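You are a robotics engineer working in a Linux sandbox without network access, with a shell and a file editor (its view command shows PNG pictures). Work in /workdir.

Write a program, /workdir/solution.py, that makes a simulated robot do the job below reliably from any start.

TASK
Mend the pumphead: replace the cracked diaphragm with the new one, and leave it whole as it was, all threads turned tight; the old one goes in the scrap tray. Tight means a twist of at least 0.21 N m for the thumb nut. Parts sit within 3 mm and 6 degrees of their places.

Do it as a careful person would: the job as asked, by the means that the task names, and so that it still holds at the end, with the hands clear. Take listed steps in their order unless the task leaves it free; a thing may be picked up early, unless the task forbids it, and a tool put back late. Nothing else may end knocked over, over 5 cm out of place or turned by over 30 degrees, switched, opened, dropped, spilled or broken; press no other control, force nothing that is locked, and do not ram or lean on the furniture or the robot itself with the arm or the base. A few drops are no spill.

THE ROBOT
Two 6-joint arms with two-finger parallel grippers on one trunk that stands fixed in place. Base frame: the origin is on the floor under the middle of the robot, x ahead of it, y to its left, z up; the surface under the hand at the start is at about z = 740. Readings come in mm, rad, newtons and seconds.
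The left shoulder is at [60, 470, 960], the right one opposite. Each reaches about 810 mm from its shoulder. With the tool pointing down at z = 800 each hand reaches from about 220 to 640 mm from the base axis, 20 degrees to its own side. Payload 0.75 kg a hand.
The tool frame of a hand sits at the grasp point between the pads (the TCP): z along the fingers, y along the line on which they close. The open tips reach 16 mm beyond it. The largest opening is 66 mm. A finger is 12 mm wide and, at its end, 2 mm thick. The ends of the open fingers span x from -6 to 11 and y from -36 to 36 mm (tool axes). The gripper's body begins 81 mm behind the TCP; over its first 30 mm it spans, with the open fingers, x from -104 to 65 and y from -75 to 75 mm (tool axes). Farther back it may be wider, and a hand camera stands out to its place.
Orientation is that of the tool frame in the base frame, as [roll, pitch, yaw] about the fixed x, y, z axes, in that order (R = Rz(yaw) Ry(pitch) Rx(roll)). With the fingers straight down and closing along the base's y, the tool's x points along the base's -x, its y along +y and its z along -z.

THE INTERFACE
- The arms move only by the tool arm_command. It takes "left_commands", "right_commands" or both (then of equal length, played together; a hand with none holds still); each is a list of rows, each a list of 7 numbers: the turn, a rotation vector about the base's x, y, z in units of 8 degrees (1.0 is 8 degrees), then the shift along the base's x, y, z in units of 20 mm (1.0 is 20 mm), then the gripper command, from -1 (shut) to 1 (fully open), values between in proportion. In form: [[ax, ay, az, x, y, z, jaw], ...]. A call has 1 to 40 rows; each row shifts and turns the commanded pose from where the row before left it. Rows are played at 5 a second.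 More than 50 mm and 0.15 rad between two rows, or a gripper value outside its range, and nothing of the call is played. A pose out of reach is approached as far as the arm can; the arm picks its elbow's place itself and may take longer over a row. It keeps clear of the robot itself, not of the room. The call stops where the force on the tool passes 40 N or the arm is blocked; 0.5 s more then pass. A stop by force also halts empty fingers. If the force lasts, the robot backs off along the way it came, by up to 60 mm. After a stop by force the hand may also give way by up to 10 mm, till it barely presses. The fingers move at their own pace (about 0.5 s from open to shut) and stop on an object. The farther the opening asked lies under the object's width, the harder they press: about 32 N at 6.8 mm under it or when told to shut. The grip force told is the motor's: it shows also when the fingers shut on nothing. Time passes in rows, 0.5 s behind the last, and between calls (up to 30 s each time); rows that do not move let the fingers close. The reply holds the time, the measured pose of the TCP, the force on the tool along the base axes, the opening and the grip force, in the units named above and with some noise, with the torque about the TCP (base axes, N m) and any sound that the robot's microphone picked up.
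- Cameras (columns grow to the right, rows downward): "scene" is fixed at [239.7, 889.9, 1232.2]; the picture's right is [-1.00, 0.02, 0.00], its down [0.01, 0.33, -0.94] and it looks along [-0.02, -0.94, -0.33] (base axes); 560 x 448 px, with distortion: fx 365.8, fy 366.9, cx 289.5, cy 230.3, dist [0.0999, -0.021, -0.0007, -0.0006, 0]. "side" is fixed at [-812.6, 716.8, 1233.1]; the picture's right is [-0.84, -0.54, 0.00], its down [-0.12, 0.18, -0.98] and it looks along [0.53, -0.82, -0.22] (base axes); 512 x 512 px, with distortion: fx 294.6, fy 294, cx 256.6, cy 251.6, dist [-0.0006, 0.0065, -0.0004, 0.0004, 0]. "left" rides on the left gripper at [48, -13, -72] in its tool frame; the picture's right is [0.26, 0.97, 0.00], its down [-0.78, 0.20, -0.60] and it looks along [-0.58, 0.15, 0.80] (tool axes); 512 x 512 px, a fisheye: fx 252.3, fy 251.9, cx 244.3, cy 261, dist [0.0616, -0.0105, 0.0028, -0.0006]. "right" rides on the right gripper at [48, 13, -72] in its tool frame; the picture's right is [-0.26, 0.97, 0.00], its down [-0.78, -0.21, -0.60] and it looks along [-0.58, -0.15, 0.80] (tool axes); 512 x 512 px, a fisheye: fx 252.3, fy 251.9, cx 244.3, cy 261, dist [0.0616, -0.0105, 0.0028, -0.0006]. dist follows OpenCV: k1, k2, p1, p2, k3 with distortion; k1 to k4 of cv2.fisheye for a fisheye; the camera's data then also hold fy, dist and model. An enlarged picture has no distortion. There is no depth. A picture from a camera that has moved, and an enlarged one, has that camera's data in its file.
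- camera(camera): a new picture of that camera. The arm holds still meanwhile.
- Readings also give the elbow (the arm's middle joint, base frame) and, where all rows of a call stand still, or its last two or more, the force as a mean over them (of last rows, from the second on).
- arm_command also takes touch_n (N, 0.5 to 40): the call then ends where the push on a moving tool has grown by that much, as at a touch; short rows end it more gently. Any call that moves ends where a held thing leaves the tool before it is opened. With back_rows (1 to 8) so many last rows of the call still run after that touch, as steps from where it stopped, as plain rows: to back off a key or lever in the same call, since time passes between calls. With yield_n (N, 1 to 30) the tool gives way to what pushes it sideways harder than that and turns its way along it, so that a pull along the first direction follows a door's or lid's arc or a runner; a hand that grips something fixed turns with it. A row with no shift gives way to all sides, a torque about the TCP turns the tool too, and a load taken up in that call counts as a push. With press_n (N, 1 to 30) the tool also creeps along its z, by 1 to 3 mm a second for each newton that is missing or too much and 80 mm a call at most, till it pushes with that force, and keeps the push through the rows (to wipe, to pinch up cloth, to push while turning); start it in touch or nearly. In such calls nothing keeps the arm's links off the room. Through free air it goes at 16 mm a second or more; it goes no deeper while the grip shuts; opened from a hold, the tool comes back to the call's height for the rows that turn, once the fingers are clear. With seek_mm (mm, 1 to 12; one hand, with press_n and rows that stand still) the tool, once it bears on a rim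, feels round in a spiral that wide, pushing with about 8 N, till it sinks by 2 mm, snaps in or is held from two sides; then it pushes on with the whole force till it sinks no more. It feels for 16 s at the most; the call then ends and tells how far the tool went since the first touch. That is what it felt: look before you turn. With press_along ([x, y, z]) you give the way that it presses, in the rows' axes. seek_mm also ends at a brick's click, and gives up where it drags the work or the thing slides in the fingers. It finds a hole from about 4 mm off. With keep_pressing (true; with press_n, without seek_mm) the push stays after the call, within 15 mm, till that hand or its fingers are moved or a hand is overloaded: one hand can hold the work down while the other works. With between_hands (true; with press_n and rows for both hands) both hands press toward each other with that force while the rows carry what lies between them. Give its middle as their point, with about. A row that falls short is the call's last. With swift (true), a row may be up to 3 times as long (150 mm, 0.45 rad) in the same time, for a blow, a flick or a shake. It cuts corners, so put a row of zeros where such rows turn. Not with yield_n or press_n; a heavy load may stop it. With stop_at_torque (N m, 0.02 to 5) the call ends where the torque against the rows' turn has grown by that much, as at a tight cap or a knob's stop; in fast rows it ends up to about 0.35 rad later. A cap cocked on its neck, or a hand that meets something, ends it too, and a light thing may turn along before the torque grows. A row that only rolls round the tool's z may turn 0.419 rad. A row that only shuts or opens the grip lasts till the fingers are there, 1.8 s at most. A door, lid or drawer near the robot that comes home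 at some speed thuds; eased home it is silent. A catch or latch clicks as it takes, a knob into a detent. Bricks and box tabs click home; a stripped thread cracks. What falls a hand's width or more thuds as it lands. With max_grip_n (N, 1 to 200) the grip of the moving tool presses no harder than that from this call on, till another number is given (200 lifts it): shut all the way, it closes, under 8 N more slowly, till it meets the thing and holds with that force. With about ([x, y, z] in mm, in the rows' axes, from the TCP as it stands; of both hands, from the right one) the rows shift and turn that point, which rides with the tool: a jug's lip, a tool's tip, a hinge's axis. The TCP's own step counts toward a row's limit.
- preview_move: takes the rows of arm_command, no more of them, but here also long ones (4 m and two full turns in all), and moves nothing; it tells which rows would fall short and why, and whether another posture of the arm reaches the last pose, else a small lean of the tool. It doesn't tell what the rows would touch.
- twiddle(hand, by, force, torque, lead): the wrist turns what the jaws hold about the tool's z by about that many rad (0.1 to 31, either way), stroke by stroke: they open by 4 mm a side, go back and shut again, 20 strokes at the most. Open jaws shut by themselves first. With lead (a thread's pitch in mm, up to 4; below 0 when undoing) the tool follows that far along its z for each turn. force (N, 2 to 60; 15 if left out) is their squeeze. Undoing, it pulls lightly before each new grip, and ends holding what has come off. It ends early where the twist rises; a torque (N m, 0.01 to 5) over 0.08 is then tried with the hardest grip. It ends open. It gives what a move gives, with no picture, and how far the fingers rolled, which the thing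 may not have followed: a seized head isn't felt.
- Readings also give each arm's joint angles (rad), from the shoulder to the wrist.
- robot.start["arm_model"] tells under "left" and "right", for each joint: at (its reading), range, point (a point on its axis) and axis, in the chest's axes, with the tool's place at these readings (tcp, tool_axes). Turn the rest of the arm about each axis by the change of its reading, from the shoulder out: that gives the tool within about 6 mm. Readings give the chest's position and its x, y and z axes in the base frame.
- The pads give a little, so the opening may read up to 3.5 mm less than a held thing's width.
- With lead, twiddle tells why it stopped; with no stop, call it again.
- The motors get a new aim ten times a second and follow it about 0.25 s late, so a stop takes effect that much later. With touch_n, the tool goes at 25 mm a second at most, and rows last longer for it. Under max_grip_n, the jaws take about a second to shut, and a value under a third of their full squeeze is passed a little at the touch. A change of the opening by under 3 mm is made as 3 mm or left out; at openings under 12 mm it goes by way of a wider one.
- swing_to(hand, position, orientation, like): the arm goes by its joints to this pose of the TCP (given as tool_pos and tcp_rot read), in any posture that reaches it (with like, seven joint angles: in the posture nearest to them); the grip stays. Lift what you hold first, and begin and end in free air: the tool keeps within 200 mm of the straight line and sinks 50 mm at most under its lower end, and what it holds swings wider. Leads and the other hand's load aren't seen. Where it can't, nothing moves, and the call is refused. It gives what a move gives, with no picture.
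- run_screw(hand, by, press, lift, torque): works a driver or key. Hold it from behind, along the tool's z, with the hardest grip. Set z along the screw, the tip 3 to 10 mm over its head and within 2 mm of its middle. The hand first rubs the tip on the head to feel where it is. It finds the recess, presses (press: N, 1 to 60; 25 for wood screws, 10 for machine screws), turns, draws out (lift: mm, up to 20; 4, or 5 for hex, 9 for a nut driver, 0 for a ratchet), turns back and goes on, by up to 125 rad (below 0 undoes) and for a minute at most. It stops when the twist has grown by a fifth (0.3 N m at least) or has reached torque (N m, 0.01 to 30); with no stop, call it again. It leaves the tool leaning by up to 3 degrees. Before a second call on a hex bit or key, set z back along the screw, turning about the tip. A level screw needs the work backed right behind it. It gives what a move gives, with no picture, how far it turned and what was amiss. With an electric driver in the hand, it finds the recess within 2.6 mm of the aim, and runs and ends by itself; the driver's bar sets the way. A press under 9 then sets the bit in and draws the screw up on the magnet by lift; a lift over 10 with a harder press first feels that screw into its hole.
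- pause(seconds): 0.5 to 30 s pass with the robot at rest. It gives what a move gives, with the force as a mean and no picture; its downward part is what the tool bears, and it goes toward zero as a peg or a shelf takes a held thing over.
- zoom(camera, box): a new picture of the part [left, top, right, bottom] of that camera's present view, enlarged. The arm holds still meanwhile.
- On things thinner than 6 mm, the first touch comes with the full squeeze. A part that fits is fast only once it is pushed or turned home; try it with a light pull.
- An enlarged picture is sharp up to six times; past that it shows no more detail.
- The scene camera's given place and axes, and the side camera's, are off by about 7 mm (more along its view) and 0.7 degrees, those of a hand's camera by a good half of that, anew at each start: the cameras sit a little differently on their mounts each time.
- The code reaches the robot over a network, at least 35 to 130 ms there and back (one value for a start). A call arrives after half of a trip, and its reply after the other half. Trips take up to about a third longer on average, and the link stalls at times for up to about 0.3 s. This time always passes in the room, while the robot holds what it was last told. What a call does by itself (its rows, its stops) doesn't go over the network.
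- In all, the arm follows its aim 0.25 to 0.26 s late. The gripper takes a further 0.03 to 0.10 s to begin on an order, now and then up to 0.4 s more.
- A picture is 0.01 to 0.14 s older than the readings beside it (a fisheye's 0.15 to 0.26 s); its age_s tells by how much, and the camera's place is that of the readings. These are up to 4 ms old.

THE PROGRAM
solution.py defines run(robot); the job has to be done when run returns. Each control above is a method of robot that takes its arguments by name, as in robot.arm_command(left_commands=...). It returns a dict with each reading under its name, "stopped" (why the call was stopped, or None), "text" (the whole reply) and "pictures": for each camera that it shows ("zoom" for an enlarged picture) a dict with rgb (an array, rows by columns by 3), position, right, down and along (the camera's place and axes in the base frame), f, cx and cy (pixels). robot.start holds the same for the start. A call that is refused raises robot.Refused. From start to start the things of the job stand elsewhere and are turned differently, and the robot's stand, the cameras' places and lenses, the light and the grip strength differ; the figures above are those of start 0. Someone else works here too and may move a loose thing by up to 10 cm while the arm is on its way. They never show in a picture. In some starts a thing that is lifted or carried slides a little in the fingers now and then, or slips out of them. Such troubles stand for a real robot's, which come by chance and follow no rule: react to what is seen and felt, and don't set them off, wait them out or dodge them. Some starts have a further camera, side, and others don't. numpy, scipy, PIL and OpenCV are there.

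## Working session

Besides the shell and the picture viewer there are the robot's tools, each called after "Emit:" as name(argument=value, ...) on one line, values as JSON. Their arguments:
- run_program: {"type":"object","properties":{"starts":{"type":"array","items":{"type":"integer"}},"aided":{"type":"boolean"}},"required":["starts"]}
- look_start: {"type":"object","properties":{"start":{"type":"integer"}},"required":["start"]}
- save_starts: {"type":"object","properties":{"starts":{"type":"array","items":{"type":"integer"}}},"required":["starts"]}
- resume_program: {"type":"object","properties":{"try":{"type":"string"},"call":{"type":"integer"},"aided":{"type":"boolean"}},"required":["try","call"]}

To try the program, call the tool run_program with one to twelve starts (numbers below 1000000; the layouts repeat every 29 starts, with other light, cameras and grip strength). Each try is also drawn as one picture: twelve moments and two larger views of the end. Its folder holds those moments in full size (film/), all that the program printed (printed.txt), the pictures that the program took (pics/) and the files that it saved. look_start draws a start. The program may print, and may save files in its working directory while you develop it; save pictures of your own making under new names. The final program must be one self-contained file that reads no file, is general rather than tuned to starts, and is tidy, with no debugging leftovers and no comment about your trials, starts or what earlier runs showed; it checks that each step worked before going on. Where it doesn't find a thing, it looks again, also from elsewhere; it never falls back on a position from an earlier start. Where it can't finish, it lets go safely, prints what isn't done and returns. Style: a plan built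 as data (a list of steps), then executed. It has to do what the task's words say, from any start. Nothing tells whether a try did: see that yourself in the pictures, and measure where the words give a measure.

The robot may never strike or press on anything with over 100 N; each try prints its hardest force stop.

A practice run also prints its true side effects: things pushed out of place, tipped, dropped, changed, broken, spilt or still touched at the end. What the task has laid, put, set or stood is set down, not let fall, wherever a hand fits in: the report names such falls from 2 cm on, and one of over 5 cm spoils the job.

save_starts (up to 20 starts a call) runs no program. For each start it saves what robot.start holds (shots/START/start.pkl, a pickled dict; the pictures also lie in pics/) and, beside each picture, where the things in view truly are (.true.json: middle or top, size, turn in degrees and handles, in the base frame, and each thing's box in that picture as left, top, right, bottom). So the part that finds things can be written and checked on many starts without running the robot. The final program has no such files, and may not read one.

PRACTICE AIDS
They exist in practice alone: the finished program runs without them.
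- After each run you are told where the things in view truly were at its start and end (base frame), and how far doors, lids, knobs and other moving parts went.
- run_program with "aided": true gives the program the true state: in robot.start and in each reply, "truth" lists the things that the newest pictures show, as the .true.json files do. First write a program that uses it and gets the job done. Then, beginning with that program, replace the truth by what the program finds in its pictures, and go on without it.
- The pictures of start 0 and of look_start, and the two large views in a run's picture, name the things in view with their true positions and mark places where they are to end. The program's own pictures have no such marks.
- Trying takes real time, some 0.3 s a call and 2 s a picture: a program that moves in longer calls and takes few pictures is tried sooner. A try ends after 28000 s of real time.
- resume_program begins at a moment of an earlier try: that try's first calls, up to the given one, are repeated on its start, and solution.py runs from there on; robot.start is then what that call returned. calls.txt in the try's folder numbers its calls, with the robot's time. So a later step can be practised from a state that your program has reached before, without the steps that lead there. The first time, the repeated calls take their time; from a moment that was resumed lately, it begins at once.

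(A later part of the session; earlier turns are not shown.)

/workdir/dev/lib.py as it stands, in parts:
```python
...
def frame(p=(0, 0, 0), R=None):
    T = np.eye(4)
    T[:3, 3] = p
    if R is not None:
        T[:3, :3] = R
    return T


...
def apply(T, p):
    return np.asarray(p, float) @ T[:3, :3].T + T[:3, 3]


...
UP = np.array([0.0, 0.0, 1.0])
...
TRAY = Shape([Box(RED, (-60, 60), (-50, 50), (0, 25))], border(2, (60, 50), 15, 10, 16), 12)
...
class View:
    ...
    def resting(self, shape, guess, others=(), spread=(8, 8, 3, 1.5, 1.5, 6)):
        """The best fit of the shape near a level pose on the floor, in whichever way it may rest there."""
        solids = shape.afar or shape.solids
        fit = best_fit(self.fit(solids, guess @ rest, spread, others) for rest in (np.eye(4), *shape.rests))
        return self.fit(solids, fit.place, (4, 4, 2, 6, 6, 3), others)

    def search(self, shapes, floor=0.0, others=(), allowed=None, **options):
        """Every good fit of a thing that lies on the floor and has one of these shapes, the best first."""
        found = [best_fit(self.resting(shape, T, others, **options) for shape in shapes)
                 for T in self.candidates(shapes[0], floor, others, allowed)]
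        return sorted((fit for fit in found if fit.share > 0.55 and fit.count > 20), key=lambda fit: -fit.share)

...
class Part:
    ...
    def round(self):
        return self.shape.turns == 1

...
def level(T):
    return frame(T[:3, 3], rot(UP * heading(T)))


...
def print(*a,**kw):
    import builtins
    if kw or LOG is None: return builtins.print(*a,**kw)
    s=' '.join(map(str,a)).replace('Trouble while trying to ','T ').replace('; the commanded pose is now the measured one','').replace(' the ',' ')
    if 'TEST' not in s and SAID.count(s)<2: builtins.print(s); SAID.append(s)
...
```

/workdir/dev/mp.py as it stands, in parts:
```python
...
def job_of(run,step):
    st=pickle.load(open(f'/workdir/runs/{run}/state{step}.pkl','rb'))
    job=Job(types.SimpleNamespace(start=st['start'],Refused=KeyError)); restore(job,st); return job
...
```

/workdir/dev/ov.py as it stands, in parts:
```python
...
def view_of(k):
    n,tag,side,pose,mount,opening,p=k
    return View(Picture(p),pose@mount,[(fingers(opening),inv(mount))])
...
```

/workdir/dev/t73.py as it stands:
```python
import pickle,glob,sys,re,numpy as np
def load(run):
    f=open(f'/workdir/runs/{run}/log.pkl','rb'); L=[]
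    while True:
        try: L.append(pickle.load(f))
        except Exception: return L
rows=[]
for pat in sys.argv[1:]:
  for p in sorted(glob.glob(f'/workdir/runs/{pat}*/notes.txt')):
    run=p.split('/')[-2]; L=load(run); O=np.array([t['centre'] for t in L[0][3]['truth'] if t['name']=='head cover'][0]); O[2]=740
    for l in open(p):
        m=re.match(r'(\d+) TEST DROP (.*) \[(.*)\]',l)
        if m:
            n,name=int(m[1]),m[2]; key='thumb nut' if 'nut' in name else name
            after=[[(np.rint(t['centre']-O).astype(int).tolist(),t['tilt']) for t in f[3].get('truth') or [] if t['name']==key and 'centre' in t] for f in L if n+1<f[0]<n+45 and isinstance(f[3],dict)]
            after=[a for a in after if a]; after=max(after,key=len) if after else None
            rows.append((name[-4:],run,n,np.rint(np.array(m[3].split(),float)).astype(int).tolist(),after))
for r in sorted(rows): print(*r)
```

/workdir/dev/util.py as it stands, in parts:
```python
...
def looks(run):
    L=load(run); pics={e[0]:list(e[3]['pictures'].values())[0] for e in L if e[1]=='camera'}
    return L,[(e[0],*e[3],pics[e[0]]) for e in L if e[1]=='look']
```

```bash
cd /workdir/dev; cat vis.py things.py
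```

```text
import numpy as np, cv2
from scipy.spatial.transform import Rotation
from scipy import ndimage
from scipy.spatial import ConvexHull


# ---------------------------------------------------------------- geometry

def unit(v):
    v = np.asarray(v, float)
    return v / np.maximum(np.linalg.norm(v, axis=-1, keepdims=True), 1e-12)


def rot(v):
    return cv2.Rodrigues(np.array(v, float))[0]


def rotvec(R):
    return Rotation.from_matrix(R[:3, :3]).as_rotvec()


def frame(p=(0, 0, 0), R=None):
    T = np.eye(4)
    T[:3, 3] = p
    if R is not None:
        T[:3, :3] = R
    return T


def inv(T):
    return frame(-T[:3, :3].T @ T[:3, 3], T[:3, :3].T)


def apply(T, p):
    return np.asarray(p, float) @ T[:3, :3].T + T[:3, 3]


def raised(T, height):
    return frame([0, 0, height]) @ T


def spun(T, angle):
    return T @ frame(R=rot([0, 0, angle]))


def tilt(T):
    return np.degrees(np.arccos(np.clip(T[2, 2], -1, 1)))


def ramp(x, low, high):
    return np.clip((x - low) / (high - low), 0, 1)


class Picture:
    """A hand camera's picture with its fisheye lens; points are given in the camera's own axes."""

    def __init__(self, data):
        self.rgb = data["rgb"].astype(np.float32)
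        self.f = np.array([data["f"], data["fy"]])
        self.c = np.array([data["cx"], data["cy"]]) - 0.5
        self.told = frame(data["position"], Rotation.from_matrix(
            np.array([data["right"], data["down"], data["along"]]).T).as_matrix())
        self.angle = np.linspace(0, 1.5, 3000)
        self.radius = self.angle * np.polyval([*data["dist"][3::-1], 1], self.angle ** 2)
        r, g, b = np.moveaxis(np.log(cv2.GaussianBlur(self.rgb, (0, 0), 0.7) / self.bench_colour() + 0.08), 2, 0)
        green = ramp(np.minimum(g - r, 1.6 * (b - r)), 0.06, 0.28)
        gold = ramp(g - b, 0.10, 0.45) * ramp(r - g, -0.2, -0.05)
        self.glare = ((1 - gold) * ramp(self.rgb[..., :2].min(2), 232, 250)).astype(np.float32)
        self.red = ramp(r - g - np.maximum(g - b, 0), 0.15, 0.5)
        self.light = (r + g + b) / 3
        self.chroma = np.maximum(np.maximum(r, g), b) - np.minimum(np.minimum(r, g), b)
        dark = ramp(-self.light, 0.35, 0.8)
        self.cues = np.dstack([green, gold, self.red, self.light, dark]).astype(np.float32)

    def bench_colour(self):
        pixels = self.rgb[::4, ::4].reshape(-1, 3)
        top = pixels.max(1)
        plain = (top > 70) & (top < 250) & (np.ptp(pixels, axis=1) < 0.2 * top)
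        return np.median(pixels[plain], 0) if plain.sum() > 50 else np.full(3, 170, np.float32)

    def shows(self, uv):
        inside = ((uv > 3) & (uv < np.array(self.rgb.shape[1::-1]) - 4)).all(-1)
        return inside & (np.linalg.norm((uv - self.c) / self.f, axis=-1) < 1.1)

    def project(self, p):
        r = np.maximum(np.hypot(p[..., 0], p[..., 1]), 1e-9)
        scale = np.interp(np.arctan2(r, p[..., 2]), self.angle, self.radius) / r
        return p[..., :2] * scale[..., None] * self.f + self.c

    def rays(self, uv):
        q = (np.asarray(uv, float) - self.c) / self.f
        r = np.maximum(np.linalg.norm(q, axis=-1), 1e-9)
        a = np.interp(r, self.radius, self.angle)
        return np.concatenate([q * (np.sin(a) / r)[..., None], np.cos(a)[..., None]], -1)


def sample(image, uv):
    uv = np.asarray(uv, np.float32)
    flat = uv.reshape(len(uv), -1, 2)
    out = cv2.remap(image, flat[..., 0], flat[..., 1], cv2.INTER_LINEAR, borderMode=cv2.BORDER_CONSTANT)
    return out.reshape(uv.shape[:-1] + image.shape[2:])


# ---------------------------------------------------------------- solids

class Box:
    def __init__(self, paint, x, y, z, outline=True):
        self.paint, self.outline = paint, outline
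        self.lo, self.hi = np.array([x, y, z], float).T

    def moved(self, by):
        return Box(self.paint, *np.c_[self.lo + by, self.hi + by], self.outline)

    def distance(self, p):
        return np.linalg.norm(np.maximum(np.maximum(self.lo - p, p - self.hi), 0), axis=-1)

    def hit(self, eye, rays):
        with np.errstate(divide="ignore", invalid="ignore"):
            a, b = (self.lo - eye) / rays, (self.hi - eye) / rays
        near, far = np.minimum(a, b).max(1), np.maximum(a, b).min(1)
        return np.where((near < far) & (near > 0), near, np.inf)

    def edges(self, eye, step):
        out = []
        for k in range(3):
            i, j = (k + 1) % 3, (k + 2) % 3
            n = int((self.hi[k] - self.lo[k]) / step)
            for a in (self.lo[i], self.hi[i]):
                for b in (self.lo[j], self.hi[j]):
                    row = np.zeros((n, 6))
                    row[:, k] = np.linspace(self.lo[k], self.hi[k], n + 2)[1:-1]
                    row[:, i], row[:, j], row[:, 3 + k] = a, b, 1
                    out.append(row)
        return np.vstack(out)


class Drum:
    """A cylinder along z (axis 2) or y (axis 1)."""

    def __init__(self, paint, middle, radius, span, axis=2, outline=True):
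        self.paint, self.outline = paint, outline
        self.middle, self.radius, self.span, self.axis = np.array(middle, float), radius, span, axis
        self.plane = [k for k in range(3) if k != axis]

    def moved(self, by):
        return Drum(self.paint, self.middle + by[self.plane], self.radius, self.span + by[self.axis], self.axis, self.outline)

    def distance(self, p):
        out = np.linalg.norm(p[..., self.plane] - self.middle, axis=-1) - self.radius
        beyond = np.maximum(self.span[0] - p[..., self.axis], p[..., self.axis] - self.span[1])
        return np.hypot(np.maximum(out, 0), np.maximum(beyond, 0))

    def hit(self, eye, rays):
        o, d = eye[self.plane] - self.middle, rays[:, self.plane]
        a, b = (d * d).sum(1) + 1e-12, d @ o
        with np.errstate(divide="ignore", invalid="ignore"):
            root = np.sqrt(b * b - a * (o @ o - self.radius ** 2))
            ends = (np.array(self.span)[:, None] - eye[self.axis]) / rays[:, self.axis]
        near = np.maximum((-b - root) / a, ends.min(0))
        far = np.minimum((-b + root) / a, ends.max(0))
        return np.where((near < far) & (near > 0), near, np.inf)

    def edges(self, eye, step):
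        def points(angle, height, along):
            row = np.zeros((len(angle), 6))
            row[:, self.plane] = self.middle + self.radius * np.c_[np.cos(angle), np.sin(angle)]
            row[:, self.axis] = height
            if along:
                row[:, 3 + self.axis] = 1
            else:
                row[:, np.add(self.plane, 3)] = np.c_[-np.sin(angle), np.cos(angle)]
            return row

        ring = np.linspace(0, 2 * np.pi, max(12, int(2 * np.pi * self.radius / step)), endpoint=False)
        length = self.span[1] - self.span[0]
        out = [points(ring, h, False) for h in (self.span if length > 0.5 else self.span[1:])]
        o = eye[self.plane] - self.middle
        if np.hypot(*o) > self.radius:
            heights = np.linspace(*self.span, int(length / step) + 2)[1:-1]
            for side in (-1, 1):
                angle = np.arctan2(o[1], o[0]) + side * np.arccos(self.radius / np.hypot(*o))
                out.append(points(np.full(len(heights), angle), heights, True))
        return np.vstack(out)


class Wedge:
    """The convex solid between two four-cornered ends."""

    def __init__(self, paint, corners, outline=True):
        self.paint, self.outline, self.corners = paint, outline, np.array(corners, float)
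        self.planes = ConvexHull(self.corners).equations

    def hit(self, eye, rays):
        rate = rays @ self.planes[:, :3].T
        with np.errstate(divide="ignore", invalid="ignore"):
            t = -(self.planes[:, :3] @ eye + self.planes[:, 3]) / rate
        near, far = np.where(rate < 0, t, -np.inf).max(1), np.where(rate > 0, t, np.inf).min(1)
        return np.where((near < far) & (near > 0), near, np.inf)

    def edges(self, eye, step):
        out = []
        for k in range(4):
            for a, b in (self.corners[[k, k + 4]], self.corners[[k, (k + 1) % 4]]):
                n = min(int(3 * np.linalg.norm(b - a) / step), 30)
                out.append(np.c_[np.linspace(a, b, n + 2)[1:-1], np.tile(unit(b - a), (n, 1))])
        return np.vstack(out)


def cast(scene, rays):
    """Depth and paint of the first solid on each ray; scene lists (solids, pose in the camera)."""
    depth, paint = np.full(len(rays), np.inf), np.zeros(len(rays), int)
    for solids, T in scene:
        eye, local = inv(T)[:3, 3], rays @ T[:3, :3]
        for solid in solids:
            t = solid.hit(eye, local)
            paint[t < depth] = solid.paint
            depth = np.minimum(t, depth)
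    return depth, paint


# A paint is what it adds to each cue of a picture: green, gold, red, light and dark.
BENCH, GREEN, LETTERS, GOLD, GOLD_TOP, RED, WHITE, WHITE_TOP, STEEL, DARK, FINGER = range(11)
CUE = np.zeros((11, 5))
CUE[[GREEN, LETTERS], 0] = CUE[[GOLD, GOLD_TOP], 1] = CUE[RED, 2] = CUE[DARK, 4] = 1
CUE[[LETTERS, GOLD_TOP, WHITE, WHITE_TOP], 3] = 2, 4, 5, 13


def outline(pic, solids, T, others=(), step=2.5):
    """Visible edge points of the solids, their normals in the picture and the cue that changes across them."""
    eye = inv(T)[:3, 3]
    each = [s.edges(eye, step) if s.outline else np.zeros((0, 6)) for s in solids]
    owner = np.repeat(np.arange(len(each)), [len(e) for e in each])
    edges = np.vstack(each)
    p = apply(T, edges[:, :3])
    uv = pic.project(p)
    along = unit(pic.project(apply(T, edges[:, :3] + 0.1 * edges[:, 3:])) - uv)
    normal = np.c_[-along[:, 1], along[:, 0]]
    scene = [(solids, T), *others]
    distance = np.linalg.norm(p, axis=1)
    offsets = np.array([0, -0.5, 0.5, -2.5, 2.5])[:, None, None]
    depth, paint = (v.reshape(5, -1) for v in cast(scene, pic.rays(uv + offsets * normal).reshape(-1, 3)))
    cue = CUE[paint[2]] - CUE[paint[1]]
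    cue[np.abs(cue[:, :3]).sum(1) > 0, 3:] = 0
    steady = (CUE[paint[1], :3] == CUE[paint[3], :3]).all(1) & (CUE[paint[2], :3] == CUE[paint[4], :3]).all(1)
    keep = pic.shows(uv) & (depth[0] > distance - 0.7) & cue.any(1) & steady & (paint != FINGER).all(0)
    return edges[keep, :3], normal[keep], cue[keep], owner[keep]


def match(pic, uv, normal, cue, reach, lenient):
    """How far along its normal each edge point's edge lies in the picture, and whether it was found.

    A lenient match lets white be darker than its surroundings, and lets gold glare."""
    def rising(values):
        return ndimage.gaussian_filter1d(values, 2.0, axis=1, order=1) * 7 * pic.shows(line)

    s = np.arange(-reach - 3, reach + 3.01, 0.5)
    line = uv[:, None] + s[None, :, None] * normal[:, None]
    profile = (sample(pic.cues, line) * cue[:, None]).sum(2)
    rise = rising(profile)
    if lenient:
        rise = np.maximum(rise, np.where(cue[:, 3:4] != 0, -rise, rising(profile + sample(pic.glare, line) * cue[:, 1:2])))
    peaks = (rise >= ndimage.maximum_filter1d(rise, 3, axis=1)) & (np.abs(s) <= reach)
    best = (np.minimum(rise, 0.8) * peaks * np.exp(-0.5 * (s / reach) ** 2)).argmax(1).clip(4, len(s) - 5)
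    rows = np.arange(len(uv))
    colours = sample(pic.rgb, line)
    change = colours[rows, best + 4] - colours[rows, best - 4]
    slope = ndimage.gaussian_filter1d((colours * change[:, None]).sum(2), 1.4, axis=1, order=1)
    near = np.abs(np.arange(len(s)) - best[:, None]) <= 3
    top = np.where(near, slope, -np.inf).argmax(1)
    a, b, c = slope[rows, top - 1], slope[rows, top], slope[rows, top + 1]
    shift = s[top] + 0.25 * np.clip((a - c) / np.minimum(a - 2 * b + c, -1e-9), -1, 1)
    return shift, (rise[rows, best] > 0.2) & peaks[rows, best]


def motion(x):
    return frame(x[:3], rot(x[3:]))


def twist(T):
    return np.r_[T[:3, 3], rotvec(T)]


class Fit:
    """The pose in the camera at which the solids' edges lie on those of the picture."""

    def __init__(self, pic, solids, guess, spread, others=(), reaches=(10, 6, 4, 2.5, 2), prior=None, lenient=False):
        T, prior = guess, guess if prior is None else prior
        stiffness = np.diag(1 / np.r_[spread[:3], np.radians(spread[3:])] ** 2)
        self.pose, self.share, self.count = T, 0.0, 0
        for reach in reaches:
            points, normal, cue, owner = outline(pic, solids, T, others)
            if len(points) < 8:
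                return
            uv = pic.project(apply(T, points))
            shift, found = match(pic, uv, normal, cue, reach, lenient)
            seen = uv + shift[:, None] * normal
            for scale in (reach / 2, reach / 3, reach / 4):
                uv = pic.project(apply(T, points))
                miss = ((seen - uv) * normal).sum(1)
                J = np.array([((pic.project(apply(T @ motion(d), points)) - uv) * normal).sum(1)
                              for d in np.eye(6) * 1e-4]).T / 1e-4
                weight = found / (1 + (miss / scale) ** 2) ** 2 / (2 * scale) ** 2
                self.information = J.T @ (J * weight[:, None])
                T = T @ motion(np.linalg.solve(self.information + stiffness,
                                               J.T @ (weight * miss) - stiffness @ twist(inv(prior) @ T)))
        good = found & (np.abs(miss) < 1.0)
        burnt_out = ~good & (sample(pic.rgb, np.stack([uv - 2 * normal, uv + 2 * normal], 1)) > 247).all((1, 2))
        self.pose, self.share, self.count = T, good.mean() / (1 - 0.7 * burnt_out.mean()), good.sum()
        self.points, self.seen, self.normal, self.good, self.owner, self.miss = points, seen, normal, good, owner, miss  # dev

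    def trust(self, mm, rad):
        """The matrix that weighs a deviation from this pose, which is no surer than so many mm and rad."""
        spread = 9 * np.linalg.inv(self.information + 1e-6 * np.eye(6)) + np.diag([mm] * 3 + [rad] * 3) ** 2
        return np.linalg.cholesky(np.linalg.inv(spread)).T


def best_fit(fits):
    return max(fits, key=lambda fit: fit.share ** 2 * fit.count)


# ---------------------------------------------------------------- the things
# Lengths are in mm. The pump's frame has its origin on the bench under the head, z up and the motor toward -y.

UP = np.array([0.0, 0.0, 1.0])
BENCH_HEIGHT = 740.0
STUDS, STUD_TOP, BODY_TOP = (39, -39), 139.0, 94.0


def ring(cue, middle, height, inner, outer, count=12):
    """Pairs of points between which a cue drops, round a circle."""
    spokes = [np.array([np.cos(a), np.sin(a)]) for a in np.linspace(0, 2 * np.pi, count, endpoint=False)]
    return [(cue, height, middle + inner * spoke, middle + outer * spoke) for spoke in spokes]


def border(cue, half, height, inward, outward):
    """Pairs of points between which a cue drops, round a rectangle."""
    pairs = []
    for out in np.vstack([np.eye(2), -np.eye(2)]):
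        for along in (-0.7, -0.25, 0.25, 0.7):
            edge = (out + along * out[::-1]) * half
            pairs.append((cue, height, edge - inward * out, edge + outward * out))
    return pairs


def tipped(angle, middle, height, count=8):
    """Poses that lean to all sides, with the point so far up the thing's axis at this height."""
    return [frame(UP * height, rot(angle * np.array([np.cos(a), np.sin(a), 0]))) @ frame(UP * -middle)
            for a in np.linspace(0, 2 * np.pi, count, endpoint=False)]


@dataclass(eq=False)
class Shape:
    """A thing's solids, the contrasts that give it away and the poses besides the level one in which it may rest."""
    solids: list
    contrasts: list
    turns: int = 1
    rests: tuple = ()
    sunk: list = None  # what shows of it in its seat
    afar: list = None  # what shows of it from high above
    credit: float = 1.0  # less where it has so few edges that it fits too easily


def diaphragm_shapes(side, top, cue, rim):
    """A diaphragm's shapes with its knob up and down."""
    knob = [Drum(side, (0, 0), 10, (13, 24.9)), Drum(top, (0, 0), 10, (24.9, 25))]
    contrasts = ring(cue, (0, 0), 12, 17, 30, 16)
    return (Shape([Drum(side, (0, 0), 24, (10, 13)), *knob], contrasts, rests=tipped(0.46, 12.5, 12.3),
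                  sunk=[Drum(side, (0, 0), rim, (13, 13.1)), *knob]),
            Shape([Drum(side, (0, 0), 10, (0, 12)), Drum(side, (0, 0), 24, (12, 15)), Drum(STEEL, (0, 0), 2.8, (15, 25))],
                  contrasts, credit=0.7))


def plate_shape(valves, recesses):
    """The valve plate's shape with these valves and recesses along its upper face."""
    mark = Box(RED, (-28.2, -28), (-3, 3), (0.5, 19.5))
    holes = [*((DARK, y, 9.5) for y in valves), *((STEEL, y, 12) for y in recesses), *((DARK, y, 4.5) for y in STUDS)]
    return Shape([Box(WHITE, (-28, 28), (-52, 52), (0, 20)), mark, *[Drum(GOLD, (0, y), 8, (20, 20.2)) for y in valves]],
                 border(3, (28, 52), 16, 10, 14), 12, tipped(0.3, 10, 20, 4),
                 afar=[Box(STEEL, (-28, 28), (-52, 52), (0, 19.9)), Box(WHITE_TOP, (-28, 28), (-52, 52), (19.9, 20), False),
                       mark, *[Drum(paint, (0, y), radius, (20, 20.1)) for paint, y, radius in holes]])


def cover_shape(words):
    """The head cover's shape with words of these spans on its upper face."""
    solids = [Box(GREEN, (-28, 28), (-52, 52), (0.3, 16)), Box(RED, (-28.2, -28), (-3, 3), (0.5, 15.5)),
              Drum(GOLD, (0, 8), 4.3, (52, 72), 1), Drum(GOLD, (0, 8), 4.3, (-72, -52), 1)]
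    return Shape(solids, border(0, (28, 52), 8, 7, 14) + ring(1, (0, 63), 8, 0, 16, 4) + ring(1, (0, -63), 8, 0, 16, 4),
                 12, tipped(0.3, 8, 18, 4), afar=solids + [Box(LETTERS, (-15.2, -8.6), span, (16, 16.1)) for span in words])


def nut_shape(tiers, rests):
    """The thumb nut's shape; each tier has a radius, a bottom and a top."""
    solids = [solid for radius, low, high in tiers for solid in
              (Drum(GOLD, (0, 0), radius, (low, high - 0.1)), Drum(GOLD_TOP, (0, 0), radius, (high - 0.1, high)))]
    return Shape(solids, ring(1, (0, 0), 12, 8, 22), rests=rests, afar=[*solids, Drum(DARK, (0, 0), 4, (17, 17.1))])


STUD_SOLIDS = [Drum(STEEL, (0, y), 4, (BODY_TOP, STUD_TOP)) for y in STUDS]
PUMP = [Box(GREEN, (-50, 50), (-140, 60), (6, 10)), Box(GREEN, (-37.8, 37.8), (-51.8, 51.8), (10, 76.6)),
        Box(STEEL, (-34, 34), (-52, 52), (78, BODY_TOP)), Box(STEEL, (-38.2, -38), (-35.5, 35.5), (26.2, 56.6)),
        Box(RED, (-34.2, -34), (-3, 3), (78.7, 93.2)), Drum(STEEL, (0, 48), 37, (-134, -52), 1, outline=False),
        *STUD_SOLIDS]
PLATE, UPTURNED_PLATE = plate_shape((15, -15), ()), plate_shape((), (0,))
COVER, UPTURNED_COVER = cover_shape([(12.5, 22), (-21, -2)]), cover_shape([])
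NUT = nut_shape([(9, 0, 6.2), (14.6, 6.2, 17)], tipped(np.pi / 2, 10, 14.6, 12) + tipped(0.5, 8.5, 12))
UPTURNED_NUT = nut_shape([(14.6, 0, 10.8), (9, 10.8, 17)], tipped(0.45, 8.5, 14))
OLD_DIAPHRAGM, UPTURNED_OLD = diaphragm_shapes(GOLD, GOLD_TOP, 1, 24.7)
NEW_DIAPHRAGM, UPTURNED_NEW = diaphragm_shapes(WHITE, WHITE_TOP, 3, 24)
TRAY = Shape([Box(RED, (-60, 60), (-50, 50), (0, 25))], border(2, (60, 50), 15, 10, 16), 12)
TRAY_FLOOR = 4.0
TRAY_WALLS = [Box(RED, (-60, 60), (-50, 50), (0, TRAY_FLOOR)),
              *[Box(RED, x, (-50, 50), (0, 25)) for x in ((-60, -55), (55, 60))],
              *[Box(RED, (-60, 60), y, (0, 25)) for y in ((-50, -45), (45, 50))]]
WHOLE_PUMP = Shape(PUMP + [solid.moved(place) for shape, place in
                           [(PLATE, UP * 94), (COVER, UP * 114), *[(NUT, np.array([0, y, 130])) for y in STUDS]]
                           for solid in shape.solids],
                   [pair for y in STUDS for pair in
                    ring(1, (0, y), 143, 9, 23, 8) + [(0, 136, np.array([x, 0]), np.array([0, y])) for x in (-14, 0, 14)]],
                   18, [frame(R=rot(UP * np.pi))])


def fingers(opening, paint=FINGER):
    """The hand as its camera sees it, in the tool's frame."""
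    top = -40 if paint == DARK else -60
    tip = np.array([[-1.1, 0.05, 16], [8.8, 0.05, 16], [8.8, 1.8, 16], [-1.1, 1.8, 16]])
    flare = np.array([[-19.4, 5.3, -56], [11.3, 5.3, -56], [11.3, 24.2, -56], [-19.4, 24.2, -56]]) / 56
    corners = np.vstack([tip, tip + (16 - top) * flare]) + [0, opening / 2, 0]
    solids = [Box(FINGER, (-104, 30), (-75, 75), (-111, -75))]
    for side in (-1, 1):
        span = sorted(side * (opening / 2 + np.array([3, 28])))
        solids += [Wedge(paint, corners * [1, side, 1]), Drum(FINGER, (19, -52), 12.5, span, 1)]
    return solids


@functools.lru_cache
def hand_points(opening):
    """Points all over the hand, in the tool's frame."""
    def block(x, y, z, step):
        axes = [np.linspace(low, high, int(abs(high - low) / step) + 2) for low, high in (x, y, z)]
        return np.unique(np.stack(np.meshgrid(*axes), -1).reshape(-1, 3), axis=0)

    finger = np.vstack([block((-1.1 - 0.35 * h, 8.8 + 0.2 * h), (0.1 * h, 1.8 + 0.43 * h), (16 - h, 16 - h), 8)
                        for h in range(0, 64, 7)] + [block((-22, 31), (3, 28), (-80, -42), 12)]) + [0, opening / 2, 0]
    return np.vstack([finger, finger * [1, -1, 1], block((-22, 22), (-75, 75), (-111, -81), 16),
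                      block((30, 65), (-35, 35), (-111, -66), 16), block((-104, -22), (-30, 30), (-150, -104), 20),
                      block((-32, 32), (-40, 40), (-230, -111), 25)])


CELL = 2.5
GRID = np.dstack(np.meshgrid(*[np.arange(-180, 181) * CELL] * 2, indexing="ij"))


def cell(points):
    """The grid's indices at these places."""
    return tuple(np.moveaxis(np.clip(np.rint(points[..., :2] / CELL) + len(GRID) // 2, 0, len(GRID) - 1).astype(int), -1, 0))


class View:
    """A hand camera's picture, with where the camera was and what of the hand is in its way."""

    def __init__(self, pic, camera, hand):
        self.pic, self.camera, self.hand = pic, camera, hand
        self.coarse = np.dstack(np.meshgrid(*[np.arange(0, n, 4) + 1.5 for n in pic.rgb.shape[1::-1]]))

    def scene(self, things):
        return self.hand + [(solids, inv(self.camera) @ T) for solids, T in things]

    def range(self, others=()):
        """How far each pixel sees before the hand or one of these things is in its way."""
        depth = cast(self.scene(others), self.pic.rays(self.coarse).reshape(-1, 3))[0].reshape(self.coarse.shape[:2])
        depth = ndimage.minimum_filter(np.minimum(depth, 1000) * self.pic.shows(self.coarse), 3)
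        return np.kron(depth, np.ones((4, 4))).astype(np.float32)

    def pixels(self, places, height):
        return self.pic.project(apply(inv(self.camera), np.insert(places, 2, height, axis=-1)))

    def fit(self, solids, guess, spread, others=(), **options):
        fit = Fit(self.pic, solids, inv(self.camera) @ guess, spread, self.scene(others), **options)
        fit.place = self.camera @ fit.pose
        return fit

    def roughly(self, solids, guess, far=22):
        """The guess, turned about the camera so that its green and gold lie on those of the picture."""
        T = inv(self.camera) @ guess
        paint = cast([(solids, T), *self.hand], self.pic.rays(self.coarse).reshape(-1, 3))[1].reshape(self.coarse.shape[:2])
        masks, score = CUE[paint, :2].astype(np.float32), 0
        if not masks.any():
            return guess
        for cue, weight in ((0, 1), (1, 3)):
            seen = np.pad(cv2.resize(self.pic.cues[..., cue], paint.shape[::-1], interpolation=cv2.INTER_AREA), far)
            mask = masks[..., cue] - cv2.GaussianBlur(masks[..., cue], (0, 0), 5)
            score = score + weight * cv2.matchTemplate(seen, mask, cv2.TM_CCORR)
        shift = 4 * (np.array(np.unravel_index(score.argmax(), score.shape))[::-1] - far)
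        middle = self.coarse[masks.any(2)].mean(0)
        return self.camera @ frame(R=rot(np.cross(self.pic.rays(middle), self.pic.rays(middle + shift)))) @ T

    def candidates(self, shape, floor, others, allowed):
        """Places and turns on the floor at which the picture has the shape's contrasts, the best first."""
        grid, maps, seen_range = GRID + self.camera[:2, 3], {}, self.range(others)
        for cue, height in {pair[:2] for pair in shape.contrasts}:
            uv = self.pixels(grid, floor + height)
            distance = np.hypot(np.linalg.norm(GRID, axis=2), self.camera[2, 3] - floor - height)
            values = sample(self.pic.cues[..., cue], uv) * (12 if cue == 3 else 1.3)
            values[sample(seen_range, uv) < distance] = np.nan
            maps[cue, height] = np.pad(values, 45, constant_values=np.nan)
        scores, turns = [], [rot(UP * np.pi * k / shape.turns) for k in range(shape.turns)]
        for R in turns:
            total = 0
            for cue, height, *pair in shape.contrasts:
                inner, outer = (maps[cue, height][i:i + len(grid), j:j + len(grid)]
                                for i, j in np.rint(np.array(pair) @ R[:2, :2].T / CELL).astype(int) + 45)
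                total = total + np.nan_to_num(np.clip(inner - outer, -1, 1), nan=0.15)
            scores.append(cv2.GaussianBlur(total / len(shape.contrasts), (0, 0), 1))
        best, turn = np.max(scores, 0) * (allowed is None or allowed[cell(grid)]), np.argmax(scores, 0)
        peaks = sorted(zip(*np.nonzero((best == ndimage.maximum_filter(best, 15)) & (best > 0.5))), key=lambda p: -best[p])
        return [frame([*grid[p], floor], turns[turn[p]]) for p in peaks[:8]]

    def resting(self, shape, guess, others=(), spread=(8, 8, 3, 1.5, 1.5, 6)):
        """The best fit of the shape near a level pose on the floor, in whichever way it may rest there."""
        solids = shape.afar or shape.solids
        fit = best_fit(self.fit(solids, guess @ rest, spread, others) for rest in (np.eye(4), *shape.rests))
        return self.fit(solids, fit.place, (4, 4, 2, 6, 6, 3), others)

    def search(self, shapes, floor=0.0, others=(), allowed=None, **options):
        """Every good fit of a thing that lies on the floor and has one of these shapes, the best first."""
        found = [best_fit(self.resting(shape, T, others, **options) for shape in shapes)
                 for T in self.candidates(shapes[0], floor, others, allowed)]
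        return sorted((fit for fit in found if fit.share > 0.55 and fit.count > 20), key=lambda fit: -fit.share)

    def redness(self, place):
        """How red the picture is where a plate or cover at this pose has its mark."""
        mark = [[[-28, y, z] for y in range(-5, 6) for z in range(4, 14)]]
        return sample(self.pic.red, self.pic.project(apply(inv(self.camera) @ place, mark))).mean()

    def plain_cells(self):
        """The cells of the grid that look like bare bench."""
        edges = ndimage.gaussian_gradient_magnitude(self.pic.light, 1.2)
        plain = (edges < 0.012) & (self.pic.chroma < 0.12) & (self.pic.light > -0.6) & (self.range() > 200)
        plain = ndimage.binary_erosion(ndimage.binary_closing(plain), iterations=2).astype(np.float32)
        return ndimage.binary_opening(sample(plain, self.pixels(GRID, 0)) > 0.5, iterations=3)
```

```bash
cd /workdir/dev; python3 t73.py 034; ls ../runs | tail -20; cat nt.sh tb.sh tr.py
```

```text
 nut 034_start10 262 [1, 100, 120] [([1, 100, 8], 0), ([-121, -162, 8], 0)]
 nut 034_start18 939 [-32, 40, 146] [([-73, 80, 8], 0), ([-110, 68, 8], 0)]
 nut 034_start18 1134 [-78, -38, 96] [([0, 39, 138], 0), ([-77, -37, 8], 0)]
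 nut 034_start28 163 [-39, -89, 117] None
 nut 034_start4 157 [7, -38, 150] [([0, 39, 138], 0), ([117, -47, 11], 25)]
late 034_start10 353 [-12, 15, 148] None
late 034_start28 378 [-6, 11, 149] None
late 034_start4 364 [-61, 63, 110] [([-60, 47, 40], 70)]
over 034_start18 294 [54, -1, 127] [([112, -10, 8], 180)]
over 034_start18 748 [-47, -313, 161] [([-48, -338, 8], 0)]
over 034_start18 801 [-74, -302, 52] [([-79, -296, 22], 14)]
over 034_start22 320 [-91, -26, 83] [([-98, -26, 8], 0)]
over 034_start28 326 [150, 168, 275] None
over 034_start4 310 [-80, 99, 78] [([-79, 98, 16], 9)]
over 034_start9 319 [-59, -3, 118] None
ragm 034_start10 542 [-79, 11, 59] [([-81, -5, 22], 0)]
ragm 034_start18 399 [-35, 0, 103] [([-137, 0, 12], 180)]
ragm 034_start18 505 [90, 226, 79] [([79, 226, 12], 25)]
ragm 034_start18 562 [32, 4, 105] [([31, 3, 107], 0)]
ragm 034_start22 417 [-75, -7, 81] [([-77, 0, 28], 26)]
ragm 034_start9 420 [-66, 0, 105] None
031_start6
031_start8
032_start10
032_start23
032_start3
032_start4
032_start6
032_start8
033_start10
033_start19
033_start22
033_start23
033_start28
033_start6
034_start10
034_start18
034_start22
034_start28
034_start4
034_start9
#!/bin/bash
# nt.sh run [from [to]]
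grep -v '^ *[~^]*$' /workdir/runs/$1/notes.txt | grep -v '^    [a-z]' | grep -v Traceback | sed 's/  */ /g; s/\[ /[/g; s/File "solution.py", //' | awk -v a=${2:-0} -v b=${3:-99999} '{ if ($1 ~ /^[0-9]+$/) n=$1; if (n>=a && n<=b) print }' | cut -c1-${W:-190}
#!/bin/bash
# tb.sh run [lines before] [after]: context of troubles
grep -v '^ *[~^]*$' /workdir/runs/$1/notes.txt | grep -v '^    [a-z]' | grep -v Traceback | grep -v 'stop_at_torque.*torque' | sed -E 's/  +/ /g; s/\[ /[/g; s/np.float64//g; s/([0-9]\.[0-9])[0-9]+/\1/g' | awk '/File "solution/{f=f" "$NF; next} /Trouble:/{print "TROUBLE" f " : " substr($0,20,50); f=""; next} {print}' | grep -B${2:-3} -A${3:-0} TROUBLE | cut -c1-${W:-150}
import sys
from util import *
L=load(sys.argv[1]); last={}
for e in L:
    if isinstance(e[3],dict):
        for t in e[3].get('truth') or []:
            if any(a in t['name'] for a in sys.argv[2:]) and 'centre' in t:
                v=(tuple(t['centre']),t['yaw'],t['tilt'])
                if last.get(t['name'])!=v: print(e[0],t['name'],v); last[t['name']]=v
```

```bash
cd /workdir/dev; ./tb.sh 034_start10 4 0 | head -70; python3 tr.py 034_start18 tray cold
```

```text
259 held outer nut 0.8 0.8 59 [-0. 0.4 0.5 0.7 -0. -0. ] at [2.8 35.9 154.8] 2.3 true [3 37 163] y-15 t0 [-121 -162 8] y-168 t0
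260 spot outer nut left 0.5 False [0. 250. 0. 0. 0. 90.0]
262 TEST DROP outer nut [1.1 100.2 120.3]
263 >> arm_command {'max_grip_n': 200} None ['heard: thud']
TROUBLE unscrew put_aside set_down dropping :  TEST
--
344 sight valve plate 0.7 106 [-0.1 0.6 94.6] 0.2 true [0 0 104] y-90 t0
351 held valve plate 0.9 0.9 138 [0.0 -0.0 -0.1 -0. -0.1 0.0] at [-0.3 1.3 150.0] 0.3 true [0 1 160] y-90 t0
351 spot valve plate left 5.7 False [-40. 260. 0. 0. 0. -90.0]
353 TEST DROP valve plate [-11.8 14.8 147.9]
TROUBLE take_off put_aside set_down dropping :  TEST
--
413 sight cracked diaphragm 0.8 65 [0.3 -0.1 81.9] 0.4 true 
416 held cracked diaphragm 0.9 0.9 75 [0.0 -0.0 0.3 -0.1 -0.1 0. ] at [-0.0 -0.6 98.1] 0.2 true 
419 held cracked diaphragm 0.9 0.9 75 at [9.9 -237.2 49.6] 0.3 true 
421 tray []
TROUBLE carry_out scrap require :  the scrap tray is not where it was
--
519 sight new diaphragm 0.9 119 [-78.7 146.9 1.9] 26.5 true [-96 63 12] y-173 t0
522 sight new diaphragm 0.7 95 [-78.7 146.6 1.6] 26.2 true [-96 63 12] y-173 t0
540 held new diaphragm 0.6 0.8 75 [0.0 0.3 -0.3 0.5 -0.1 -0. ] at [-79.5 146.8 23.3] 25.9 true [-96 63 12] y-173 t0
542 TEST DROP new diaphragm [-78.5 10.6 59.1]
TROUBLE carry_out put_in dropping :  TEST
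555 check pump 0.7 113 [-0.0 -0.0 3.4 0.8 0.2 0.0]
TROUBLE carry_out recover locate seek :  the new diaphragm is not in sight
608 check pump 0.7 108 [-0.8 0.1 3.3 0.7 0.5 -0.0]
TROUBLE carry_out recover locate seek :  the new diaphragm is not in sight
660 check pump 0.8 151 [-0.1 0.7 1.7 -0.3 -0.1 -0.0]
TROUBLE carry_out recover locate seek :  the new diaphragm is not in sight
712 check pump 0.6 107 [-0.3 -0.0 2.9 0.7 0.4 0.0]
756 seen new diaphragm 0.5 55 [-93.6 523.9 7.4] 27.0 0.0
TROUBLE carry_out recover locate seek :  the new diaphragm is not in sight
764 check pump 0.7 101 [-0.5 -0. 2.8 0.6 0.5 -0.0]
789 seen new diaphragm 0.5 49 [207.4 213.2 8.8] 3.8 115.0
TROUBLE carry_out recover locate seek :  the new diaphragm is not in sight
0 scrap tray ((392.0, -165.0, 752.0), -90.0, 0)
0 cold pack ((352.0, -340.0, 748.0), -95.0, 0)
749 scrap tray ((395.0, -154.0, 752.0), -91.0, 0)
749 cold pack ((354.0, -346.0, 748.0), -93.0, 0)
789 cold pack ((354.0, -348.0, 748.0), -93.0, 0)
790 cold pack ((354.0, -350.0, 748.0), -92.0, 0)
802 scrap tray ((396.0, -153.0, 752.0), -92.0, 0)
```

```bash
cd /workdir/dev; cat sh.py ov.py mp.py; python3 sh.py 034_start10 c 421
```

```text
import sys
from util import *
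L,K=looks(sys.argv[1]); ns=[int(x) for x in sys.argv[3:]]
box={'c':(140,150,400,410),'f':(0,0,512,512),'m':(80,80,440,440)}[sys.argv[2]]
ims=[]
for k in K:
    if k[0] in ns:
        im=k[-1]['rgb'][box[1]:box[3],box[0]:box[2]].copy(); cv2.putText(im,str(k[0]),(3,14),0,.45,(255,255,0),1); ims.append(im)
tile(ims,min(3,len(ims)),500)
from util import *
from lib import *
def view_of(k):
    n,tag,side,pose,mount,opening,p=k
    return View(Picture(p),pose@mount,[(fingers(opening),inv(mount))])
def overlay(view,fit,txt='',S=3,half=85):
    if not hasattr(fit,'points'): return view.pic.rgb
    uv=view.pic.project(apply(fit.pose,fit.points)); c=np.clip(((uv.max(0)+uv.min(0))/2).astype(int),half,512-half)
    im=cv2.resize(view.pic.rgb[c[1]-half:c[1]+half,c[0]-half:c[0]+half],None,fx=S,fy=S,interpolation=cv2.INTER_CUBIC).clip(0,255).astype(np.uint8)
    for p,g in zip(uv,fit.good): cv2.circle(im,tuple(np.rint((p-c+half+.5)*S-.5).astype(int)),2,(0,255,0) if g else (255,0,0),-1)
    cv2.putText(im,txt,(3,16),0,.55,(255,255,0),1); return im
def truth_at(L,n,name):
    return [(np.array(t['centre']),t['yaw'],t['tilt']) for e in L if e[0]==n and e[1]=='camera' for t in e[3]['truth'] if name in t['name'] and 'centre' in t]
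import sys,pickle,types
from util import *
import lib
from lib import *
def job_of(run,step):
    st=pickle.load(open(f'/workdir/runs/{run}/state{step}.pkl','rb'))
    job=Job(types.SimpleNamespace(start=st['start'],Refused=KeyError)); restore(job,st); return job
def draw(job,extra=()):
    im=np.dstack([job.bare*150+40]*3).astype(np.uint8); im[job.heights>0]=(40,40,110)
    for a,c in zip(job.arms,((255,120,0),(0,160,255))):
        r=np.linalg.norm(GRID-a.shoulder[:2],axis=2); im[np.abs(r-592)<1.5]=c
    x=apply(inv(job.arms[0].base),np.insert(GRID,2,0,axis=2))[...,0]; im[np.abs(x-188)<1.3]=(255,0,255)
    for p in job.parts.values():
        if p.place is not None: im[cell(apply(p.place,p.footprint()))]=(255,0,0)
    for p,T in extra: im[cell(apply(T,p.footprint()))]=(0,140,0)
    return im[::-1,::-1][70:290]
if __name__=='__main__':
    tile([draw(job_of(*a.split(':'))) for a in sys.argv[1:]],2,720)
```

View /tmp/m.png

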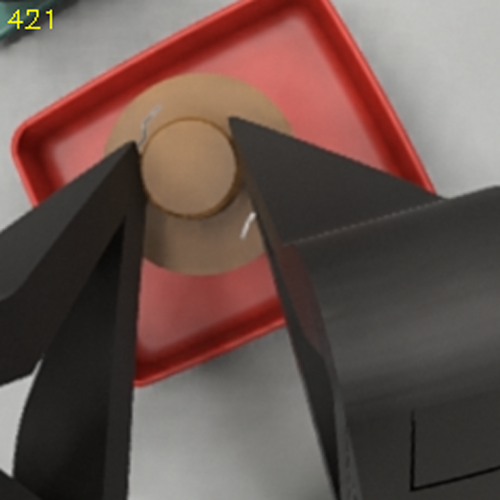

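```bash
cd /workdir/dev; cat util.py | head -50; cat > t80.py <<'E'
import glob,os,sys,pickle
from ov import *
from mp import job_of
for run in sorted(os.listdir('/workdir/runs')):
    if run<'027': continue
    try: L,K=looks(run)
    except Exception as e: continue
    for k in K:
        if k[1].split()[-1]=='scrap' or k[1]=='scrap':
            print(run,k[0],k[1]); break
E
python3 t80.py | head -5; cat log.py
```

```text
import pickle,cv2,numpy as np,glob
from PIL import Image
def load(run):
    run=sorted(glob.glob(f'/workdir/runs/{run}'))[-1]
    f=open(glob.glob(run+'/**/log.pkl',recursive=True)[0],'rb'); L=[]
    while True:
        try: e=pickle.load(f)
        except Exception: break
        if isinstance(e[3],dict):
            for p in e[3].get('pictures',{}).values(): p['rgb']=cv2.imdecode(p.pop('png'),1)
        L.append(e)
    return L
def tile(ims,cols,sz=None,out='/tmp/m.png'):
    ims=[np.clip(i,0,255).astype(np.uint8) for i in ims]
    ims=[i if i.ndim==3 else np.dstack([i]*3) for i in ims]
    if sz: ims=[cv2.resize(i,None,fx=sz/max(i.shape[:2]),fy=sz/max(i.shape[:2]),interpolation=cv2.INTER_AREA if sz<max(i.shape[:2]) else cv2.INTER_CUBIC) for i in ims]
    h=max(i.shape[0] for i in ims); w=max(i.shape[1] for i in ims); rows=-(-len(ims)//cols)
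    W=np.zeros((rows*h,cols*w,3),np.uint8)
    for k,i in enumerate(ims): W[k//cols*h:k//cols*h+i.shape[0],k%cols*w:k%cols*w+i.shape[1]]=i
    Image.fromarray(W).save(out)
def looks(run):
    L=load(run); pics={e[0]:list(e[3]['pictures'].values())[0] for e in L if e[1]=='camera'}
    return L,[(e[0],*e[3],pics[e[0]]) for e in L if e[1]=='look']
import numpy as np, pickle, cv2, time
class Log:
    def __init__(s,robot):
        s.r=robot; s.start=robot.start; s.Refused=robot.Refused; s.f=open('log.pkl','wb'); s.t=open('notes.txt','w'); s.n=0; s.truth=[]; s.put('start',{},robot.start)
        global LOG; LOG=s
    def put(s,name,kw,r):
        q=dict(r); q['pictures']={c:{**{k:v for k,v in p.items() if k!='rgb'},'png':cv2.imencode('.png',p['rgb'])[1]} for c,p in r.get('pictures',{}).items()}
        pickle.dump((s.n,name,kw,q),s.f); s.f.flush()
        if r.get('truth'): s.truth=r['truth']
        extra=[l for l in r['text'].split('\n') if not l.startswith(('left_','right_','chest','time','stops so far','stopped')) and 'joints allow' not in l]
        if name not in('camera','zoom') and (extra or r['stopped']): note('  >>',name,{k:v for k,v in kw.items() if 'commands' not in k},r['stopped'],extra)
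    def __getattr__(s,name):
        def f(**kw):
            r=getattr(s.r,name)(**kw); s.n+=1; s.put(name,kw,r); return r
        return f
LOG=None
np.set_printoptions(precision=2,suppress=True,linewidth=200)
def note(*a):
    if LOG: print(LOG.n,*[round(float(x),2) if isinstance(x,(float,np.floating)) else x for x in a],file=LOG.t,flush=True)
def keep(name,obj):
    if LOG: pickle.dump((LOG.n,name,None,obj),LOG.f)
def truth(name):
    return [(t['centre'],t['yaw'],t['tilt']) for t in LOG.truth if name in t['name'] and 'centre' in t]
import sys,copy,traceback
D=np.r_[1,1,1,57.3,57.3,57.3]
def WHO(): return sys._getframe(2).f_code.co_name+'<'+sys._getframe(3).f_code.co_name
ORIGIN=[None]
def TRUE(part):
    if ORIGIN[0] is None: return ''
    n='nut' if 'nut' in part.name else part.name
    return 'true '+' '.join(f'{np.rint(np.array(c)-ORIGIN[0]).astype(int)} y{y:.0f} t{t}' for c,y,t in truth(n))
```

```bash
cd /workdir/dev; cat > t80.py <<'E'
import glob,os,sys,pickle
from ov import *
from mp import job_of
for run in sorted(os.listdir('/workdir/runs')):
    if run<'028': continue
    try: L,K=looks(run); job=job_of(run,6)
    except Exception as e: continue
    for k in K:
        if k[1].startswith('scrap<'):
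            v=view_of(k); part=job.parts['cracked diaphragm']
            # held pose approx: knob at the pads, level
            pads=apply(k[3],part.pads); T=frame(pads-UP*20)
            oth=[(part.shape.solids,T)]
            f=v.resting(TRAY,level(job.tray),oth); 
            g=v.resting(TRAY,frame([40,30,0])@level(job.tray),oth)
            print(run,k[0],'kept %.2f %d'%(f.share,f.count),np.round((f.place-job.tray)[:3,3],1),'shifted %.2f %d'%(g.share,g.count),[(round(x.share,2),x.count) for x in v.search([TRAY],others=oth)])
E
python3 t80.py
```

```text
028_start13 359 kept 0.92 113 [ 0.5 -0.2 -0.3] shifted 0.00 0 [(np.float64(0.92), np.int64(113))]
028_start15 427 kept 0.91 112 [-0.2  0.5 -0.5] shifted 0.00 0 [(np.float64(0.9), np.int64(112))]
028_start21 385 kept 0.90 108 [ 0.3  0.5 -0.1] shifted 0.00 0 [(np.float64(0.9), np.int64(108))]
028_start22 379 kept 0.93 111 [ 0.   0.3 -0.3] shifted 0.00 0 [(np.float64(0.92), np.int64(111))]
028_start24 382 kept 0.91 112 [ 0.3  0.4 -0.1] shifted 0.00 0 [(np.float64(0.91), np.int64(112))]
028_start25 377 kept 0.90 111 [ 0.3  0.3 -0.2] shifted 0.00 0 [(np.float64(0.9), np.int64(111))]
028_start27 419 kept 0.91 111 [-0.1  0.2  0.1] shifted 0.00 0 [(np.float64(0.91), np.int64(111))]
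028_start28 415 kept 0.91 106 [-0.1  0.3 -0.2] shifted 0.00 0 [(np.float64(0.91), np.int64(105))]
032_start3 545 kept 0.91 109 [ 0.2  0.8 -0.4] shifted 0.00 0 [(np.float64(0.91), np.int64(109))]
032_start8 448 kept 0.90 109 [0.2 0.3 0.2] shifted 0.00 0 [(np.float64(0.9), np.int64(109))]
033_start10 400 kept 0.90 114 [ 0.1  0.4 -0.3] shifted 0.00 0 [(np.float64(0.9), np.int64(114))]
033_start19 490 kept 0.93 106 [-0.2  0.5 -0.2] shifted 0.00 0 [(np.float64(0.93), np.int64(107))]
033_start22 479 kept 0.87 103 [-0.5  0.2 -0.4] shifted 0.00 0 [(np.float64(0.89), np.int64(105))]
033_start23 471 kept 0.91 112 [  1.6 -11.6  -0.5] shifted 0.00 0 [(np.float64(0.93), np.int64(114))]
033_start28 526 kept 0.90 104 [ 0.2  0.4 -0.4] shifted 0.00 0 [(np.float64(0.9), np.int64(104))]
033_start6 549 kept 0.91 110 [-1.   0.5  0.7] shifted 0.00 0 [(np.float64(0.91), np.int64(110))]
034_start10 421 kept 0.93 100 [ 0.8 -0.2  1.6] shifted 0.00 0 []
034_start10 479 kept 0.88 120 [ 0.3 -0.1  1.1] shifted 0.00 0 [(np.float64(0.88), np.int64(121))]
034_start18 469 kept 0.79 114 [0.7 0.9 0.4] shifted 0.00 0 [(np.float64(0.79), np.int64(114))]
```

```bash
cd /workdir/dev; cat ed.py; ./nt.sh 034_start22 417 470 | head -40; python3 tr.py 034_start22 diaphragm cover plate | tail -12;  python3 tr.py 034_start10 diaphragm cover plate | tail -12
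```

```text
class Ed:
    def __init__(s,f): s.f=f; s.s=open(f).read()
    def __enter__(s): return s
    def __exit__(s,t,*a):
        if t is None: open(s.f,'w').write(s.s)
    def rep(s,a,b,n=1):
        assert s.s.count(a)>=1,a
        if n: assert s.s.count(a)==n,(a,s.s.count(a))
        s.s=s.s.replace(a,b)
    def fn(s,name,text):
        "replace a def (method or function) by text"
        import re
        m=list(re.finditer(r'^( *)def '+name+r'\(',s.s,re.M)); assert len(m)==1,(name,len(m)); m=m[0]
        e=re.compile(r'\n+(?= {0,%d}\S)'%len(m.group(1))).search(s.s,m.end()); end=e.start() if e else len(s.s.rstrip())
        s.s=s.s[:m.start()]+text.strip('\n')+s.s[end:] if text else s.s[:m.start()].rstrip('\n')+s.s[end:]
417 TEST DROP cracked diaphragm [-75.29 -6.76 80.6 ]
 line 1962, in carry_out
 line 1666, in scrap
 line 2011, in dropping
<run_path>.Trouble: TEST
430 check pump 0.69 116 [1.75 -0.2 2.23 -0.16 -2.34 -0.74]
 line 1961, in carry_out
 line 1912, in recover
 line 1190, in locate
 line 1174, in seek
<run_path>.Trouble: the cracked diaphragm is not in sight
376 valve plate ((378.0, -309.0, 783.0), -90.0, 0)
377 valve plate ((362.0, -459.0, 784.0), -90.0, 0)
378 valve plate ((363.0, -459.0, 784.0), -90.0, 0)
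380 valve plate ((364.0, -459.0, 767.0), -90.0, 0)
383 valve plate ((363.0, -459.0, 755.0), -90.0, 0)
386 valve plate ((363.0, -458.0, 750.0), -90.0, 0)
387 valve plate ((364.0, -458.0, 750.0), -90.0, 0)
410 cracked diaphragm ((483.0, -80.0, 833.0), -90.0, 0)
413 cracked diaphragm ((482.0, -80.0, 851.0), -90.0, 0)
416 cracked diaphragm ((408.0, -85.0, 839.0), -90.0, 0)
417 cracked diaphragm ((407.0, -87.0, 832.0), -90.0, 0)
418 cracked diaphragm ((405.0, -80.0, 768.0), -91.0, 26)
322 head cover ((511.0, 169.0, 754.0), -90.0, 0)
325 head cover ((512.0, 169.0, 748.0), -90.0, 0)
345 valve plate ((382.0, 121.0, 854.0), -90.0, 0)
346 valve plate ((382.0, 120.0, 865.0), -90.0, 0)
347 valve plate ((382.0, 120.0, 876.0), -90.0, 0)
348 valve plate ((382.0, 120.0, 888.0), -90.0, 0)
349 valve plate ((382.0, 121.0, 900.0), -90.0, 0)
352 valve plate ((381.0, 122.0, 897.0), -90.0, 0)
353 valve plate ((370.0, 135.0, 897.0), -93.0, 0)
543 new diaphragm ((301.0, 115.0, 762.0), 16.0, 0)
543 valve plate ((280.0, 149.0, 750.0), -60.0, 180)
543 cracked diaphragm ((392.0, -113.0, 756.0), -75.0, 0)
```

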